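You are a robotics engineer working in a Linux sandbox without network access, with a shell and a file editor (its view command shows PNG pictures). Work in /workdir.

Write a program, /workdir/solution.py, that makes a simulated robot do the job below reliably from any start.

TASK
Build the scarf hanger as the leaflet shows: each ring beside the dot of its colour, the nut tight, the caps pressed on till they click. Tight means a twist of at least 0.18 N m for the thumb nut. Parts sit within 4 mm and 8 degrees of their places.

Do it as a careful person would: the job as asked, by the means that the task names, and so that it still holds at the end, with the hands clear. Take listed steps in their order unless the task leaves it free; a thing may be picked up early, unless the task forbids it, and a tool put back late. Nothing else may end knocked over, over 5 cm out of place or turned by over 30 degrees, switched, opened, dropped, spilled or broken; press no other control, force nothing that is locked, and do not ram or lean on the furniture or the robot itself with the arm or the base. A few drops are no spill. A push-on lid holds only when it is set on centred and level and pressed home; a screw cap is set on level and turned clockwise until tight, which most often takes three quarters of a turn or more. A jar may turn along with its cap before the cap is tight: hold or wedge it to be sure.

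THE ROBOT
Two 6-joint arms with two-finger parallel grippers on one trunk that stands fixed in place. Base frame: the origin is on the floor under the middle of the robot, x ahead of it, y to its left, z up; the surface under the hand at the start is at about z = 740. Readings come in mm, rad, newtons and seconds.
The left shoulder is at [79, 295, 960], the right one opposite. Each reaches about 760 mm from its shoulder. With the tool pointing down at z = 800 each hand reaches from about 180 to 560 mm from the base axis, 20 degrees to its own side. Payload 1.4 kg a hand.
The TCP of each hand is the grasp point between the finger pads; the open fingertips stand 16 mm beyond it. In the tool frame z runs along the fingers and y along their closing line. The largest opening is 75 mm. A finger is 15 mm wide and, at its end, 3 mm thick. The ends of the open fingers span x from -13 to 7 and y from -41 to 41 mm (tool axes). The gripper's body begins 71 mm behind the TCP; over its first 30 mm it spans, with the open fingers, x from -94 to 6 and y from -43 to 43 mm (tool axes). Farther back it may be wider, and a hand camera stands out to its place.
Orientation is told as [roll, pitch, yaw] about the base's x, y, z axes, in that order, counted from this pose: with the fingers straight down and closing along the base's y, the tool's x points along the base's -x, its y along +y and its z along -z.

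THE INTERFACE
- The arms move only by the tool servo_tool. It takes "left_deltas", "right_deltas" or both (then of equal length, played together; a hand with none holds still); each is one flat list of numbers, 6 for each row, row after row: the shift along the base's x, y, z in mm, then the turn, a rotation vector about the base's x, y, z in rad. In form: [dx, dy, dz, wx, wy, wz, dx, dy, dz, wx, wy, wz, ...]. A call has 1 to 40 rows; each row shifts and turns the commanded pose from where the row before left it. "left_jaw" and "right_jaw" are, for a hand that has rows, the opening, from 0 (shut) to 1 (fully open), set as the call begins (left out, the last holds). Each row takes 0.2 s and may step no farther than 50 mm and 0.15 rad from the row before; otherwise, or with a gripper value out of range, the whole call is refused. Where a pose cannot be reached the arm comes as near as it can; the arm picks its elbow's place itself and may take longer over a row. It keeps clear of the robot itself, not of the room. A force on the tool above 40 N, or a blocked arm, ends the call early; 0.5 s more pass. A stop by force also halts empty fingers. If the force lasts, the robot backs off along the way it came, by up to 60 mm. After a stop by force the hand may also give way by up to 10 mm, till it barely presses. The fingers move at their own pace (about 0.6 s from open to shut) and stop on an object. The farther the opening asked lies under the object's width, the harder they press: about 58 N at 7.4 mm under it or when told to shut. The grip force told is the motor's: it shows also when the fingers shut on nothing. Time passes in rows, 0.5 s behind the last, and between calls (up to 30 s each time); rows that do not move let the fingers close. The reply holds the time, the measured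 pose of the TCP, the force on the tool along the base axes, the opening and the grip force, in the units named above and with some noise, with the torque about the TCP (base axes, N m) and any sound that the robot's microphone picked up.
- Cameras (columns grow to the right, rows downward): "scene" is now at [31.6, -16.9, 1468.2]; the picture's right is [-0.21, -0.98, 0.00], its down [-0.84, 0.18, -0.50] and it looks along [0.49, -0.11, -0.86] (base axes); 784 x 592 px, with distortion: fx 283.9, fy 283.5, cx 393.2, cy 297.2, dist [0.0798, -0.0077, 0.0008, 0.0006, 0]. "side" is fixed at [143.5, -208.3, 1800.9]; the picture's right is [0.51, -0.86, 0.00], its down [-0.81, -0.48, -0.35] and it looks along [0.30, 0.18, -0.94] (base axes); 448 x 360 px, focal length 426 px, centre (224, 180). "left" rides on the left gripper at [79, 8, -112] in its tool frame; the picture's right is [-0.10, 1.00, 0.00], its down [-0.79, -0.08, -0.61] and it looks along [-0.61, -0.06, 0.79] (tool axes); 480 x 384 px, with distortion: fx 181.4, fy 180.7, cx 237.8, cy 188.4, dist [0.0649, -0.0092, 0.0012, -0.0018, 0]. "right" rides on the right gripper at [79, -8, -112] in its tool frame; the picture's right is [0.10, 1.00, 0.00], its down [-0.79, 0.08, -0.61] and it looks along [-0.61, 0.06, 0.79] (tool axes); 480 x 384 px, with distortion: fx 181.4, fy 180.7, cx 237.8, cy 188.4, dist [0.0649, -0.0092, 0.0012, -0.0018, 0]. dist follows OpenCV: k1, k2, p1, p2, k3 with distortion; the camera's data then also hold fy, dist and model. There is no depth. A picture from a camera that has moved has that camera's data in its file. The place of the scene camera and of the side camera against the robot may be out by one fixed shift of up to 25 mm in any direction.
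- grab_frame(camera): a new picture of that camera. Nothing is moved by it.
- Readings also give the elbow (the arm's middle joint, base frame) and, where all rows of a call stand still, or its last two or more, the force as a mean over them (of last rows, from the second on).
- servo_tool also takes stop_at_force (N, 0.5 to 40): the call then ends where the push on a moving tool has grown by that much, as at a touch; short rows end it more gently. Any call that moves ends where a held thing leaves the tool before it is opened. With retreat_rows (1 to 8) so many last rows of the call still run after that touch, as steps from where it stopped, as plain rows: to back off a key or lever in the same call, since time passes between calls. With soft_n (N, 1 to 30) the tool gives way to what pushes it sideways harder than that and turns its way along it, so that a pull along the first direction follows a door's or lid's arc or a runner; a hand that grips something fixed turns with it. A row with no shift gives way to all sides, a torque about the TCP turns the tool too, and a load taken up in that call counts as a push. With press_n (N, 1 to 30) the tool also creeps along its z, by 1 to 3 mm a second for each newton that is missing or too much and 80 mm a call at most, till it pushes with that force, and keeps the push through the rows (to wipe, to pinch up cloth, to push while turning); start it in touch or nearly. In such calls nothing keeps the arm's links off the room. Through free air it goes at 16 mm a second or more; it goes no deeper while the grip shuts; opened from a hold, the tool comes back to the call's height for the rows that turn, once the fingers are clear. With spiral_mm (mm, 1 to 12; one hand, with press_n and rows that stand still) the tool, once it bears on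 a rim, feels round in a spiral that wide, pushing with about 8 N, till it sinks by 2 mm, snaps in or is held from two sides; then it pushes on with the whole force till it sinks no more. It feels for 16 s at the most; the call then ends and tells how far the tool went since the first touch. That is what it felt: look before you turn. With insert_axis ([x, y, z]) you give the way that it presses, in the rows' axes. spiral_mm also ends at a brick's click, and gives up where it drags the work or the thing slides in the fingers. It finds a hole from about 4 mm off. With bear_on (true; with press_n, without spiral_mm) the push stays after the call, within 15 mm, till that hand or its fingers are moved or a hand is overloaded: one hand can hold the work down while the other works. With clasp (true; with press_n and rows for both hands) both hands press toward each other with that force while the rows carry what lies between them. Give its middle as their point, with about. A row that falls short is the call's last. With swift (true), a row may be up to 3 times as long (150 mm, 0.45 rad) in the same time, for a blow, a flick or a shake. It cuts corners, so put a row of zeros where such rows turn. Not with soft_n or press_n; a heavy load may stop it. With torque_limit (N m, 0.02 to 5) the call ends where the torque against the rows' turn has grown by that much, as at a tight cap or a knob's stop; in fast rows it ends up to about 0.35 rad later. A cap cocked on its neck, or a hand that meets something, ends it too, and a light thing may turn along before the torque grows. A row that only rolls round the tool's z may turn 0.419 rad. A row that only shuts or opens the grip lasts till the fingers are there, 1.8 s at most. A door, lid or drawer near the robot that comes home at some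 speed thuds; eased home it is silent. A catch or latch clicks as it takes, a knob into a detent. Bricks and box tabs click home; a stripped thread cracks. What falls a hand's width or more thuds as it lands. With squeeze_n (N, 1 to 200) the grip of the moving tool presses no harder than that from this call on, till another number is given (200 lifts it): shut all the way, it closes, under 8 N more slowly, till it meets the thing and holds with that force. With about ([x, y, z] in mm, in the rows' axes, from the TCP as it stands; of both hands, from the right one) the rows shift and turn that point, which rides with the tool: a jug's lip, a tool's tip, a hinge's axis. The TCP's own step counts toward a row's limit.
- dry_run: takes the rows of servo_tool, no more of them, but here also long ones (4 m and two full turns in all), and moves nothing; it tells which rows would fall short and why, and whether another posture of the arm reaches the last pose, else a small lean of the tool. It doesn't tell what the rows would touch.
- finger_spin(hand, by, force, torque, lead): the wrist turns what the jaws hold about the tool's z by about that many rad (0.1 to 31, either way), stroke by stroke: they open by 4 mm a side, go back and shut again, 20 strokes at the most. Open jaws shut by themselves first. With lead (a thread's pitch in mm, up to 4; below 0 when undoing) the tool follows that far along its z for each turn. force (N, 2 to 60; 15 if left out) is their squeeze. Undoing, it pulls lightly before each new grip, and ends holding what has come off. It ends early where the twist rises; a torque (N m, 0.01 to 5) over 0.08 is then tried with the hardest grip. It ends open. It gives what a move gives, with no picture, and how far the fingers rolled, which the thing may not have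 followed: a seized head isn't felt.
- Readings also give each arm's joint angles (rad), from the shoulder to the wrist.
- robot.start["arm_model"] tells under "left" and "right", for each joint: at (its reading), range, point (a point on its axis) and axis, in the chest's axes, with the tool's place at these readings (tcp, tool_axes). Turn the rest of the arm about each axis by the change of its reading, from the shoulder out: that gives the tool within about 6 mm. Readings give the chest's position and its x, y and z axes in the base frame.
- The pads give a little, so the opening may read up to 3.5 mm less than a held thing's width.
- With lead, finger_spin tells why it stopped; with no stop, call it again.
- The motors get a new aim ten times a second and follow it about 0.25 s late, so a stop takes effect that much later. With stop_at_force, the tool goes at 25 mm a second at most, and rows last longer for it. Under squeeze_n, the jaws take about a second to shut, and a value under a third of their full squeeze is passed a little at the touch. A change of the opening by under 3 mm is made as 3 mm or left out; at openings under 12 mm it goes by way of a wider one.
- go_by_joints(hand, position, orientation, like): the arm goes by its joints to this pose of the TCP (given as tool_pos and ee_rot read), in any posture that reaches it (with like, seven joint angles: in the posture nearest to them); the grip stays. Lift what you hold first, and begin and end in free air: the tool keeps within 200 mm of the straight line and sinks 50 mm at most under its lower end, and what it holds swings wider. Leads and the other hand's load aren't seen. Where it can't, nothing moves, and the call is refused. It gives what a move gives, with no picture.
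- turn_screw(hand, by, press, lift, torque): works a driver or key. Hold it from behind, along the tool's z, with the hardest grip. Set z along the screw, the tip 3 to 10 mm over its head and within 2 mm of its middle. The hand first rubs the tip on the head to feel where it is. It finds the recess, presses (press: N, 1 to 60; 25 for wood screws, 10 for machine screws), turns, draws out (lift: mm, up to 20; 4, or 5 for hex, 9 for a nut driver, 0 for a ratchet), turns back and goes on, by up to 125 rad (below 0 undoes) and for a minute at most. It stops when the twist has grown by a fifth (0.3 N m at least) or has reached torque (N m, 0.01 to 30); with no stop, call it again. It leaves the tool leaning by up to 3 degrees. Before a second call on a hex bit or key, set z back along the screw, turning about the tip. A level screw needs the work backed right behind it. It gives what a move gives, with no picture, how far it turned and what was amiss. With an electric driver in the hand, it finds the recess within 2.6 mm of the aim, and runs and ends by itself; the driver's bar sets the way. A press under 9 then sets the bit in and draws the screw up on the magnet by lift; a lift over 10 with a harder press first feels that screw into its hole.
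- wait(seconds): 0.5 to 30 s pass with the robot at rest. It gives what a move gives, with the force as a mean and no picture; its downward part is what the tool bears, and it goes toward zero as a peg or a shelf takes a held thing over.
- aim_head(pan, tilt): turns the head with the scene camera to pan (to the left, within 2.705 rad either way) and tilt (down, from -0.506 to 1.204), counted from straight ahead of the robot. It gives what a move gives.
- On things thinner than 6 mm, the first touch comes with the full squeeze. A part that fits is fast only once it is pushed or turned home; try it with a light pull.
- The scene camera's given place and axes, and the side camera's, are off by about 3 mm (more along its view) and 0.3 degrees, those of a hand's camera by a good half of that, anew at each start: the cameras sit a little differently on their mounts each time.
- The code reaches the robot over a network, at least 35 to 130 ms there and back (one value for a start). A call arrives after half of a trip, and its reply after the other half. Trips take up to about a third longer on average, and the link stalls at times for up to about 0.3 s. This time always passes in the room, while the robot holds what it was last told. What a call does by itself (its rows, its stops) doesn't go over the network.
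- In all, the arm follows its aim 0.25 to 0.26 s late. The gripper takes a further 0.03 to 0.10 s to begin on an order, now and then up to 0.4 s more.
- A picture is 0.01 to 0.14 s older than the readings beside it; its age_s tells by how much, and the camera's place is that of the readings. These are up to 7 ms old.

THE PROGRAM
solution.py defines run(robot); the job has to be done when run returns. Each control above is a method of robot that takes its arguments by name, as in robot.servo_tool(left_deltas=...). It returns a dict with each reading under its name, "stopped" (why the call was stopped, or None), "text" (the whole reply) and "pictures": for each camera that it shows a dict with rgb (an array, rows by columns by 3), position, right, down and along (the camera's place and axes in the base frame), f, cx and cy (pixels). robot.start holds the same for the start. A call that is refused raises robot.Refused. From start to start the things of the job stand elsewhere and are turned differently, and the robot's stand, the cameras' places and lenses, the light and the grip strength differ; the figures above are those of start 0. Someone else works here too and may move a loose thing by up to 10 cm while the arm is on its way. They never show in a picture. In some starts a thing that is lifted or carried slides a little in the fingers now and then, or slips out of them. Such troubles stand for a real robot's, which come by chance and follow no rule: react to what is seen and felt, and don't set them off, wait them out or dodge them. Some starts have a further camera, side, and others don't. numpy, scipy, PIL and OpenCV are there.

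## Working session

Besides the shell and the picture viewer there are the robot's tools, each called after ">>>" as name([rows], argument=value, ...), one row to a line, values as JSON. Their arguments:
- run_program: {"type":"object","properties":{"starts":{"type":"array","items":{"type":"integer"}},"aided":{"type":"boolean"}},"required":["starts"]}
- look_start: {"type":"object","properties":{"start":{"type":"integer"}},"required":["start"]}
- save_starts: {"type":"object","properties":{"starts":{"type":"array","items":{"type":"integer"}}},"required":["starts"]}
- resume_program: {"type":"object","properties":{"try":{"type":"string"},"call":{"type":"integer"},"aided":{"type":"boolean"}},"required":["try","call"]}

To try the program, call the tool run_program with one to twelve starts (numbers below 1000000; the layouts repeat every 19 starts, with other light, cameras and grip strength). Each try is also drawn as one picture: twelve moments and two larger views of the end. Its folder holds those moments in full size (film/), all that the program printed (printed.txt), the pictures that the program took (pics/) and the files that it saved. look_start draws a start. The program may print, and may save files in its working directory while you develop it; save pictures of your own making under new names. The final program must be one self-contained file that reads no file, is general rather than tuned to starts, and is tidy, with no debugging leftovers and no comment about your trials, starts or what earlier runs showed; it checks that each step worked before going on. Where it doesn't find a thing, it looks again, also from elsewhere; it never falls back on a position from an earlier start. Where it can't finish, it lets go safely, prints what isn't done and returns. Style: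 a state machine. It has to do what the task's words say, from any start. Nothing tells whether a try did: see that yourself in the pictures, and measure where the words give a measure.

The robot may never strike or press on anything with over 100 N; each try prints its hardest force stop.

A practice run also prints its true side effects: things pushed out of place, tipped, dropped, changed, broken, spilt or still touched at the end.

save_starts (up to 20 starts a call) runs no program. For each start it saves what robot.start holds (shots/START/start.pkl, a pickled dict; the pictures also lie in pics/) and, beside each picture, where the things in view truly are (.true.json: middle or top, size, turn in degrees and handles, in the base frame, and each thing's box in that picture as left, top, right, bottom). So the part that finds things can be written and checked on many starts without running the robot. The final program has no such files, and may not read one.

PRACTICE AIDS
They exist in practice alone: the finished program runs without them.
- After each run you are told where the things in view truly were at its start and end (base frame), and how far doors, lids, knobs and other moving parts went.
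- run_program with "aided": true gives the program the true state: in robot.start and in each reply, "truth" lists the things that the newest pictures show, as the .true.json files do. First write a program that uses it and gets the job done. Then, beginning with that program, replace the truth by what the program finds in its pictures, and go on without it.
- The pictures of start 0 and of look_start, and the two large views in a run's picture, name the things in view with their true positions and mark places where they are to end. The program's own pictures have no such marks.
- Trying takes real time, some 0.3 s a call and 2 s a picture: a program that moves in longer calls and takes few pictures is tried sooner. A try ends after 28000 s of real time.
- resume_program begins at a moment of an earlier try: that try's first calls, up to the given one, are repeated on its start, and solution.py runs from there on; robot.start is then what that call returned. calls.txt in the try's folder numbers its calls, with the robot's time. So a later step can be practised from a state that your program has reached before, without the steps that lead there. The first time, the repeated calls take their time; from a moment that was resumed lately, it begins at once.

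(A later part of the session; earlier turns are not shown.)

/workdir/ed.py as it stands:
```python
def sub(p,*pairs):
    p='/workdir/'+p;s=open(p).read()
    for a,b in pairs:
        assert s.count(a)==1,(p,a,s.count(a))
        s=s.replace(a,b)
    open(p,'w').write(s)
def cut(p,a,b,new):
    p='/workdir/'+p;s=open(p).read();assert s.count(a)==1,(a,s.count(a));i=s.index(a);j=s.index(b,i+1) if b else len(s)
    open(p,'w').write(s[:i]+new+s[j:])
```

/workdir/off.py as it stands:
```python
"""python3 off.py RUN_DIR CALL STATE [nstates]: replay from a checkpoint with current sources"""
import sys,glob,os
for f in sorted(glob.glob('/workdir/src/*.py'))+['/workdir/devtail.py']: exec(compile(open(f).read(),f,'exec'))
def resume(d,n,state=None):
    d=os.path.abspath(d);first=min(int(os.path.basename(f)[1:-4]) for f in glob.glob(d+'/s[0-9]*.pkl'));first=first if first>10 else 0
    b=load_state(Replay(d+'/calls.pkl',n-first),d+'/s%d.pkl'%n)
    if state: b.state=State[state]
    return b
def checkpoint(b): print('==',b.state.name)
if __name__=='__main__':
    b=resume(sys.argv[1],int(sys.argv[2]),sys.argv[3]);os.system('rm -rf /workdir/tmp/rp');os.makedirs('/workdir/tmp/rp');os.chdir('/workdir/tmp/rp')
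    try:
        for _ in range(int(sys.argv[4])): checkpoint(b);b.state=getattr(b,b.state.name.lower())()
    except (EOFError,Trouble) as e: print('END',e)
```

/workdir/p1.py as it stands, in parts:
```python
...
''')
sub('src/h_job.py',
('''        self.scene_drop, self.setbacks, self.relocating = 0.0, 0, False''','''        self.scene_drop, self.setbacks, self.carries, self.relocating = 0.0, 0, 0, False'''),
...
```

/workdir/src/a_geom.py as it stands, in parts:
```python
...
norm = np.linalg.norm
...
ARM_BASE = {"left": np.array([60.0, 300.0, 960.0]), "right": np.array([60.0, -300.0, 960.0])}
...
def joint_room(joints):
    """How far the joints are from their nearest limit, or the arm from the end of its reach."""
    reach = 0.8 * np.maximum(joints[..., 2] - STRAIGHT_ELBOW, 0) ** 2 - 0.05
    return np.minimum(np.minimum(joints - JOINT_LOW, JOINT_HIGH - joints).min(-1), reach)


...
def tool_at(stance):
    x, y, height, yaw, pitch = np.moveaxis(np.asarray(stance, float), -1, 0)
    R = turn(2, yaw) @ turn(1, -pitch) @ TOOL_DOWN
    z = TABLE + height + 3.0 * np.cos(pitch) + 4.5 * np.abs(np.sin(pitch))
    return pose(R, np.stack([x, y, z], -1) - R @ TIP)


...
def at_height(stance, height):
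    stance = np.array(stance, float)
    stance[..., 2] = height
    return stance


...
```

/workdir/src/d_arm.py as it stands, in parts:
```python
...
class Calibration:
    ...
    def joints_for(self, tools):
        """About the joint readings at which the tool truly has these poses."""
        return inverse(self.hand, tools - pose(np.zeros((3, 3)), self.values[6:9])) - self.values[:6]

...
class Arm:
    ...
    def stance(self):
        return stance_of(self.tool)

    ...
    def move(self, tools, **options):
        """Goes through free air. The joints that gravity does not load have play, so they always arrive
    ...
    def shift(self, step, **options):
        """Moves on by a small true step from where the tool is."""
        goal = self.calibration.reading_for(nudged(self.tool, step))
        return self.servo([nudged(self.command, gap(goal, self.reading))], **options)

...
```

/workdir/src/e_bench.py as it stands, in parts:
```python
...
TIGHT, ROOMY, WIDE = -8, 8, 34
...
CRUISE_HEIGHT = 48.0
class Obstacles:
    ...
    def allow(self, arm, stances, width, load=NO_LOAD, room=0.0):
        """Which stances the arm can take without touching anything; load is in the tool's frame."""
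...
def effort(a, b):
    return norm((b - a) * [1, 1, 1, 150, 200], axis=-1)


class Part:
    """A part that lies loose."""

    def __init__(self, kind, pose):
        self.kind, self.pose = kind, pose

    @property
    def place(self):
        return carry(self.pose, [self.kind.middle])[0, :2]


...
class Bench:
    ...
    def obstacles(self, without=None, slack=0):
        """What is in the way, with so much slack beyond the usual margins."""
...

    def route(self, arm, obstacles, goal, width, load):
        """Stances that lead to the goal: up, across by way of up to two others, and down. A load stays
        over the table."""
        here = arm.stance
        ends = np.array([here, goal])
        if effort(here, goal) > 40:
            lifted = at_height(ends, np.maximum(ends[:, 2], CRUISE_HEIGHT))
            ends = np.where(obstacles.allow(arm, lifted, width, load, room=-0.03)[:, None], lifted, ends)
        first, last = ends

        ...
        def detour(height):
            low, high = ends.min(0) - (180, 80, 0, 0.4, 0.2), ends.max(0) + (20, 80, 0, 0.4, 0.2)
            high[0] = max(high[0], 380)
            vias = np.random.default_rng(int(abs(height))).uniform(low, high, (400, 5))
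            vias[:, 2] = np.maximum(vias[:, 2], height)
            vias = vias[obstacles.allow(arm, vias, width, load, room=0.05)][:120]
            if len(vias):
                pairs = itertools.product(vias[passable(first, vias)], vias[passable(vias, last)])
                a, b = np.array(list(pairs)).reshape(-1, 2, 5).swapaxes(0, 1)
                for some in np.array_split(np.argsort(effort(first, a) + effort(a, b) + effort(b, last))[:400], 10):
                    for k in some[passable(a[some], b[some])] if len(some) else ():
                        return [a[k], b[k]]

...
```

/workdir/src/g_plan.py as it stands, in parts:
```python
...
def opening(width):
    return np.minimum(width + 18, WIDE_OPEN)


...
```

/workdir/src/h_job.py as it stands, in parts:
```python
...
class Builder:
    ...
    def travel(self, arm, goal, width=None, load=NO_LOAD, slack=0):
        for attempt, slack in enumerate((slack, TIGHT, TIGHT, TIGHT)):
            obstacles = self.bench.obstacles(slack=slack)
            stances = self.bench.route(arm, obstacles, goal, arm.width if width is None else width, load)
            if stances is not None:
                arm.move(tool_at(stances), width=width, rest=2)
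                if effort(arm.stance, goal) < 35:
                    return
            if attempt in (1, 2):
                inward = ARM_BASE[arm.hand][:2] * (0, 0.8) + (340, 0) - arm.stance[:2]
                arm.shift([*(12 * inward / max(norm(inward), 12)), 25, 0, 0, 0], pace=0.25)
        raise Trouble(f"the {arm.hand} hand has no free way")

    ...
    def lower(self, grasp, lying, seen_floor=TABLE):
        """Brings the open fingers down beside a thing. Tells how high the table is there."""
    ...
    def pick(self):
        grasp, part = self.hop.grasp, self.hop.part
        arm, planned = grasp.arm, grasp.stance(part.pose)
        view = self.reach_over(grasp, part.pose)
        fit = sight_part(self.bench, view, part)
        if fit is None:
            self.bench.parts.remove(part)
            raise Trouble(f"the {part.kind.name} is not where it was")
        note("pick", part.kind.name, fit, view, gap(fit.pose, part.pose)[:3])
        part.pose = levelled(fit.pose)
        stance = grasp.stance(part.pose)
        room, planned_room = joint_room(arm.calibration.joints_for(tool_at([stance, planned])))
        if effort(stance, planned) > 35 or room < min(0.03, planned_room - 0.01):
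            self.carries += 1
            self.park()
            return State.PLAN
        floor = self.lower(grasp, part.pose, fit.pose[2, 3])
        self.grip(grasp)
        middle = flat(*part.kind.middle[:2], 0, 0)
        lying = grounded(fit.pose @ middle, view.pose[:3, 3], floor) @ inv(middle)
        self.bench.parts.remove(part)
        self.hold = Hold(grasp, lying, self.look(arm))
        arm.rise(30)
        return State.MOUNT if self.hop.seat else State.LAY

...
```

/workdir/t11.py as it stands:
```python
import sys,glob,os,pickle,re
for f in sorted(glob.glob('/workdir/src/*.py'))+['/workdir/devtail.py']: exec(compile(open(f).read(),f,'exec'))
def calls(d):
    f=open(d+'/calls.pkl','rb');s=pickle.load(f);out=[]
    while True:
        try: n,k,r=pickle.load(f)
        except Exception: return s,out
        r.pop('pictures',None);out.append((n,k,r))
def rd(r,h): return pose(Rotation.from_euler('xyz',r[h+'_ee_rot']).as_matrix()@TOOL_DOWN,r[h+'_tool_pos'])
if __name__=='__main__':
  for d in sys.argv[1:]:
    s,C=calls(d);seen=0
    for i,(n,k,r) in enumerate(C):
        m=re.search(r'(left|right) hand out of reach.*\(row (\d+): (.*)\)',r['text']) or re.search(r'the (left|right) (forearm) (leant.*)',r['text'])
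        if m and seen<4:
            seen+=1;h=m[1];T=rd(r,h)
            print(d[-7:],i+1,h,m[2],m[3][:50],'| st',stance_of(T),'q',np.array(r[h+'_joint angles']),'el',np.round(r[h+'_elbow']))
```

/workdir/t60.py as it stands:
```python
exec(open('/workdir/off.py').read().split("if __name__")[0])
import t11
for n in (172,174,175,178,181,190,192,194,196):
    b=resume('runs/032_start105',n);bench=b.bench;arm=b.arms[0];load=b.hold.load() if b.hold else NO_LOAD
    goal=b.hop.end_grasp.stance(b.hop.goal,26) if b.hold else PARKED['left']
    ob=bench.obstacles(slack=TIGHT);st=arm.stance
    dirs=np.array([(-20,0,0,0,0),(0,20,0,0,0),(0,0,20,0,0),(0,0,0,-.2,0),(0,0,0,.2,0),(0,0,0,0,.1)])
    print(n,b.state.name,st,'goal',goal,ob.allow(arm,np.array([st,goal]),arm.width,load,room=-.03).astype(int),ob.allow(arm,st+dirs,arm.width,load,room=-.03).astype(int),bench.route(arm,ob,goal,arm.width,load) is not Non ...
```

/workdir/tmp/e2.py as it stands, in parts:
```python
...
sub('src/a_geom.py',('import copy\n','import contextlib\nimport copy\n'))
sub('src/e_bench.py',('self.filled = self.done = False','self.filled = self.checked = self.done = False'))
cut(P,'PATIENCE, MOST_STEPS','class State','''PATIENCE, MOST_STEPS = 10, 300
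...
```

```bash
cd /workdir && python3 - <<'E'
from ed import *
sub('src/e_bench.py',('''            vias = np.random.default_rng(int(abs(height))).uniform(low, high, (400, 5))
            vias[:, 2] = np.maximum(vias[:, 2], height)
            vias = vias[obstacles.allow(arm, vias, width, load, room=0.05)][:120]
''','''            chance = np.random.default_rng(int(abs(height)))
            wide = chance.uniform(low, high, (400, 5))
            wide[:, 2] = np.maximum(wide[:, 2], height)
            vias = np.vstack([some[obstacles.allow(arm, some, width, load, room=0.05)][:count] for some, count in
                              ((wide, 120), (around(first, 200, chance), 40), (around(last, 200, chance), 40))])
'''),('''class Part:
''','''def around(stance, count, chance):
    """Stances near one, and no lower."""
    steps = chance.normal(size=(count, 5)) * (45, 45, 20, 0.25, 0.12)
    steps[:, 2] = np.abs(steps[:, 2])
    return stance + steps


class Part:
'''),('''    def route(self, arm, obstacles, goal, width, load):
''','''    def refuge(self, arm, load):
        """The nearest stance in which a hand has room to spare."""
        here = at_height(arm.stance, max(arm.stance[2], CRUISE_HEIGHT))
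        stances = around(here, 3000, np.random.default_rng(0))
        stances = stances[self.obstacles(slack=ROOMY).allow(arm, stances, arm.width, load, room=0.1)]
        return stances[effort(stances, here).argmin()] if len(stances) else here

    def route(self, arm, obstacles, goal, width, load):
'''))
sub('src/h_job.py',('''                inward = ARM_BASE[arm.hand][:2] * (0, 0.8) + (340, 0) - arm.stance[:2]
                arm.shift([*(12 * inward / max(norm(inward), 12)), 25, 0, 0, 0], pace=0.25)
''','''                refuge = self.bench.refuge(arm, load)
                arm.move(tool_at([at_height(arm.stance, refuge[2]), refuge]), pace=0.25)
'''),('''        room, planned_room = joint_room(arm.calibration.joints_for(tool_at([stance, planned])))
        if effort(stance, planned) > 35 or room < min(0.03, planned_room - 0.01):
''','''        room = min(0.03, joint_room(arm.calibration.joints_for(tool_at(planned))) - 0.01)
        free = self.bench.fixed[TIGHT].allow(arm, stance[None], opening(grasp.width), room=room)[0]
        if effort(stance, planned) > (35 if free else 2):
'''))
E
sed -i 's/bench.route(arm,ob,goal,arm.width,load) is not None, arm.calibration.joints_for(tool_at(st)))/bench.route(arm,ob,goal,arm.width,load) is not None,bench.route(arm,bench.obstacles(),goal,arm.width,load) is not None,bench.refuge(arm,load)-st)/' t60.py; time python3 t60.py
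```

```text
172 MOUNT [548.59 233.43  27.03   1.78  -0.  ] goal [341.83 -27.27  48.     0.84   0.  ] [1 1] [0 1 1 0 0 1] False False [-1.31 63.2  45.48  0.02 -0.05]
174 RECOVER [526.38 233.11  79.58   1.78  -0.  ] goal [341.83 -27.27  48.     0.84   0.  ] [0 1] [0 0 0 0 0 0] False False [26.23 33.2   6.14  0.07 -0.14]
175 LAY [526.38 233.11  79.48   1.78  -0.  ] goal [550.93 233.11  28.     1.78   0.  ] [0 1] [0 0 0 0 0 0] False False [26.23 33.2   6.14  0.07 -0.14]
178 LAY [504.42 234.7  128.88   1.79  -0.  ] goal [550.93 233.11  28.     1.78   0.  ] [0 1] [0 0 0 0 0 0] False False [-59.1   -4.6   18.77  -0.17  -0.08]
181 LAY [479.04 235.75 179.22   1.79  -0.  ] goal [550.93 233.11  28.     1.78   0.  ] [0 1] [0 0 0 0 0 0] False False [-33.05  -1.49   2.22  -0.14   0.01]
190 SURVEY [548.21 233.89  26.71   1.78   0.  ] goal [215.  520.  220.    0.6   0. ] [1 1] [0 1 1 0 0 1] True False [-1.31 63.2  45.8   0.02 -0.05]
192 SURVEY [526.99 234.58  78.15   1.78   0.  ] goal [215.  520.  220.    0.6   0. ] [0 1] [0 0 0 0 0 0] False False [26.23 33.2   6.14  0.07 -0.14]
194 SURVEY [503.72 234.94 127.38   1.78   0.  ] goal [215.  520.  220.    0.6   0. ] [0 1] [0 0 0 0 0 0] False False [-57.71   8.57  20.29  -0.16  -0.05]
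196 SURVEY [480.19 236.03 176.33   1.78   0.  ] goal [215.  520.  220.    0.6   0. ] [0 1] [0 0 0 0 0 0] False False [-33.05  -1.49   2.22  -0.14   0.01]
real	0m6.906s
user	0m6.558s
sys	0m0.527s
```

```bash
cd /workdir && for d in runs/032_start*; do echo -n "${d##*start}: "; awk '/^==/{p=($3=="PRESS")} p&&/press|TEXT|Trying/{printf "%s; ", ($1=="press"? $2"/"$3 : $NF)}' $d/printed.txt; echo; done; sed -n 583,625p runs/032_start101/printed.txt | grep -vE "^slid|^grip" | cut -c1-150
```

```text
101: 27.57/0.35; 26.36/1.74; 25.95/3.35; 24.84/5.43; 24.11/6.74; 23.81/8.50; 23.49/10.15; 23.19/10.65; 22.78/11.84; 22.47/14.27; 22.06/15.45; 21.76/17.03; 21.44/18.58; 21.14/19.55; click.; 26.50/2.72; 26.10/3.85; 25.49/4.75; 24.87/5.82; 24.25/7.12; 23.84/8.62; 23.43/10.30; 23.13/11.50; 22.92/13.76; 22.61/15.23; snap; 21.84/15.85; 
105: 
88: 26.83/1.37; 26.53/3.44; 26.23/5.89; 26.04/7.63; 25.54/9.21; snap; 24.44/11.15; 
89: 25.24/0.99; 24.92/4.15; 24.48/5.09; 23.68/7.07; 23.17/7.86; 22.77/8.39; snap; 21.77/10.66; 
90: 26.81/2.20; 26.41/4.50; 25.90/6.96; snap; 24.50/8.91; 
91: 25.78/1.78; 25.61/3.52; 25.31/5.62; 24.90/7.85; 24.70/9.06; snap; 23.91/11.77; 
92: 26.01/2.15; 25.51/3.70; 25.29/5.86; 24.60/7.60; snap; 23.32/9.11; 
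93: 25.74/2.51; 25.45/4.38; 25.25/6.40; 24.75/8.79; snap; 23.65/11.50; 
94: 26.85/2.44; 26.45/3.94; 25.62/5.73; 25.14/6.98; 24.53/8.69; snap; 23.44/10.69; 
95: 26.71/1.70; 26.21/4.19; 25.81/6.23; 25.40/8.24; snap; 24.15/9.87; 
98: 27.61/2.34; 27.61/4.13; 27.51/5.79; 27.51/7.79; snap; 26.47/9.79; 
99: 25.78/0.88; 25.18/4.12; 24.68/7.21; snap; 23.50/9.05; 
== 836 INSPECT 1608s real 1219
SEATED cap n53/0.83 p[474.88  -7.17 752.67] r[ -1.69   1.9  -88.87] sw-0.03 [ 0.06 -0.5   1.15 -0.03  0.04 -0.  ]
== 837 SURVEY 1608s real 1220
survey n125/0.90 p[ 502.92 -163.25  739.34] r[  0.09  -0.02 -88.87] sw-0.06 ['ca', 'ca', 'ca', 'ca']
== 840 PLAN 1619s real 1225
== 840 PRESS 1619s real 1225
  press 27.57 0.35 3.70
  press 26.36 1.74 7.50
  press 25.95 3.35 12.10
  press 24.84 5.43 16.00
  press 24.11 6.74 20.30
  press 23.81 8.50 25.00
  press 23.49 10.15 29.70
  press 23.19 10.65 34.40
  press 22.78 11.84 39.00
  press 22.47 14.27 43.70
  press 22.06 15.45 48.30
  press 21.76 17.03 53.00
  press 21.44 18.58 57.70
  press 21.14 19.55 62.40
EXC 
Trying to press a cap home: the cap does not click.
== 861 RECOVER 1656s real 1254
== 861 SURVEY 1656s real 1254
survey n133/0.90 p[ 503.84 -164.32  739.55] r[  0.13   0.01 -89.13] sw-0.07 ['ca', 'ca', 'ca', 'ca']
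== 864 PLAN 1665s real 1259
== 864 PRESS 1665s real 1259
  press 26.50 2.72 5.70
  press 26.10 3.85 10.30
  press 25.49 4.75 14.70
  press 24.87 5.82 19.10
  press 24.25 7.12 23.50
  press 23.84 8.62 28.10
  press 23.43 10.30 32.70
  press 23.13 11.50 37.40
  press 22.92 13.76 42.20
  press 22.61 15.23 46.90
  TEXT 881 heard: snap
  press 21.84 15.85 51.10
== 882 SURVEY 1698s real 1288
survey n136/0.93 p[ 504.86 -165.02  739.37] r[  0.16  -0.01 -89.35] sw-0.06 ['ca', 'ca', 'ca', 'ca']
== 885 PLAN 1708s real 1293
HOP cap left [ 0.    0.   -1.36 17.  ] 0.00 [519.06 231.79] [406.5   32.52] False 2.00
```

```bash
cd /workdir && sed -n 60,200p runs/032_start94/printed.txt | grep -vE "^slid|^grip|^sight" | cut -c1-160 | tail -48; echo; sed -n 160,180p runs/032_start95/printed.txt | cut -c1-150
```

```text
SUNK 0 1.00 [ 2.22 -0.43] 0.67 [0. 0.]
RUBBED 4.22 [ 1.22 -1.1 ] -0.63
DEPTH 7.77 [ 1.3  -1.57] 0.79
lifted 0.21
SUNK 1 1.94 [0.83 3.57] 0.38 [-1.56  0.3 ]
RUBBED 4.16 [ 1.4  -0.84] -0.44
DEPTH 7.74 [ 1.19 -1.09] 0.91
lifted 0.35
SUNK 2 0.78 [-1.89 -2.59] 2.08 [-2.14 -2.2 ]
RUBBED 2.03 [-0.64 -1.18] 2.22
DEPTH 2.03 [-0.64 -1.18] 2.22
lifted 0.66
SUNK 3 -0.09 [ 0.03 -1.86] 0.91 [-0.81 -0.39]
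RUBBED 4.83 [-0.09 -0.33] -0.32
DEPTH 11.92 [0.43 0.3 ] 0.31
DOWN [ 0.45  0.55  6.88 -0.06 -0.08 -0.01] 6.77
DOWN2 [ 2.15 -0.13  6.21 -0.06 -0.09 -0.01] 9.13
== 190 INSPECT 344s real 307
SEATED hook n74/0.64 p[439.42 -95.   743.61] r[-2.43  1.87 89.32] sw0.03 [-0.61 -0.43  2.75 -0.05  0.03 -0.01]
EXC 
Trying to see that the part sits in its seat: the hook does not sit in its seat.
== 191 RECOVER 344s real 308
== 191 SURVEY 344s real 308
survey n198/0.73 p[458.23 -94.41 738.89] r[-0.24 -0.22 89.71] sw-0.10 ['ho', 'cl', 'th', 'pi', 'or', 'gr', 'bl', 'pu', 'ca', 'ca', 'ca', 'ca', 'ca']
== 194 PLAN 355s real 314
HOP hook right [11.8  46.    0.74  7.8 ] 0.00 [439.42 -95.  ] [440.01 -94.18] True 1.14
== 194 PICK 355s real 314
pick hook n46/0.70 p[440.45 -94.74 741.42] r[ 0.01  0.03 90.15] sw-0.01 [1.03 0.26 1.42]
low [-2.4  -0.82] 2.20 1.22
shut 3.52 7.30
== 209 MOUNT 380s real 327

HOP thumb nut left [ 0.    0.   -0.31 28.  ] 40.00 [655.33 223.44] [353.8   44.29] False 3.52
== 203 PICK 396s real 334
pick thumb nut n70/0.67 p[657.68 224.1  733.92] r[0.06 0.11 0.  ] sw-0.07 [ 2.36  0.66 -6.08]
low [-0.62 -0.87] 1.65 -4.14
shut -2.96 26.20
grip n39/0.61 p[550.78 418.61 735.87] r[-0.01 -0.06 18.35] sw-0.39 [0.08 0.23 0.02] 26.20
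== 217 LAY 427s real 349
  TEXT 218 stopped in row 15 (left hand): the held thing left the tool; the commanded pose is now the measured one
EXC 
Trying to set the part down on the table: the left arm was stopped: stopped in row 15 (left hand): the held thing left the tool; the commanded pose is
== 218 RECOVER 431s real 352
== 218 SURVEY 431s real 352
survey n187/0.69 p[417.61 -94.1  739.84] r[  0.25   0.19 -89.89] sw-0.10 ['th', 'pi', 'or', 'gr', 'bl', 'pu', 'ca', 'ca', 'ca', 'ca', 'ca']
== 220 PLAN 438s real 357
HOP thumb nut left [ 0.   0.   0.1 28. ] 0.00 [527.77 238.65] [343.14   4.61] False 2.00
== 220 PICK 438s real 358
pick thumb nut n74/0.71 p[527.01 240.73 737.28] r[0.07 0.02 0.  ] sw-0.08 [-0.76  2.08 -2.72]
low [-1.81  0.17] 1.60 -1.82
shut -0.18 25.20
grip n33/0.54 p[550.31 183.75 738.22] r[-0.    0.05 -6.09] sw-0.17 [1.16 0.03 0.04] 25.20
== 232 LAY 460s real 369
```

```bash
cd /workdir; ls; wc -l src/*; cat t60.py
```

```text
bak
build.py
col2.py
colours.py
dev.py
devtail.py
ds.py
dump.py
ed.py
exp1.py
exp_base.py
exp_cal.py
final.py
fing.py
fit2.py
fit3.py
fit4.py
fitbar.py
kin.py
mont.py
montage.py
o001_bar.jpg
o002_bar.jpg
o003_bar.jpg
o004_bar.jpg
o005_bar.jpg
o006_bar.jpg
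o007_bar.jpg
o008_bar.jpg
o009_bar.jpg
o010_bar.jpg
o011_bar.jpg
off.py
p1.py
pics
rp.py
runs
shots
shp0.py
shp1.py
shp2.py
sim.sh
sm.sh
solution.py
src
start0
t1.py
t10.py
t11.py
t12.py
t13.py
t14.py
t15.py
t16.py
t17.py
t18.py
t19.py
t2.py
t20.py
t21.py
t22.py
t23.py
t24.py
t25.py
t26.py
t3.py
t30.py
t31.py
t32.py
t33.py
t34.py
t35.py
t36.py
t37.py
t38.py
t39.py
t4.py
t40.py
t41.py
t42.py
t43.py
t44.py
t45.py
t46.py
t47.py
t48.py
t49.py
t5.py
t50.py
t51.py
t52.py
t53.py
t54.py
t55.py
t56.py
t57.py
t58.py
t59.py
t6.py
t60.py
t7.py
t7h.py
t8.py
t9.py
t_back.py
t_back2.py
t_cal.py
t_cal2.py
t_fric.py
t_layouts.py
t_search.py
t_sim.py
t_site.py
t_survey.py
tmp
x1.py
x2.py
x3.py
x4.py
x5.py
x6.py
x7.py
xa.py
xb.py
xd.py
   206 src/a_geom.py
   181 src/b_view.py
   257 src/c_things.py
   226 src/d_arm.py
   223 src/e_bench.py
    93 src/f_survey.py
   287 src/g_plan.py
   610 src/h_job.py
  2083 total
exec(open('/workdir/off.py').read().split("if __name__")[0])
import t11
for n in (172,174,175,178,181,190,192,194,196):
    b=resume('runs/032_start105',n);bench=b.bench;arm=b.arms[0];load=b.hold.load() if b.hold else NO_LOAD
    goal=b.hop.end_grasp.stance(b.hop.goal,26) if b.hold else PARKED['left']
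    ob=bench.obstacles(slack=TIGHT);st=arm.stance
    dirs=np.array([(-20,0,0,0,0),(0,20,0,0,0),(0,0,20,0,0),(0,0,0,-.2,0),(0,0,0,.2,0),(0,0,0,0,.1)])
    print(n,b.state.name,st,'goal',goal,ob.allow(arm,np.array([st,goal]),arm.width,load,room=-.03).astype(int),ob.allow(arm,st+dirs,arm.width,load,room=-.03).astype(int),bench.route(arm,ob,goal,arm.width,load) is not None,bench.route(arm,bench.obstacles(),goal,arm.width,load) is not None,bench.refuge(arm,load)-st)
```

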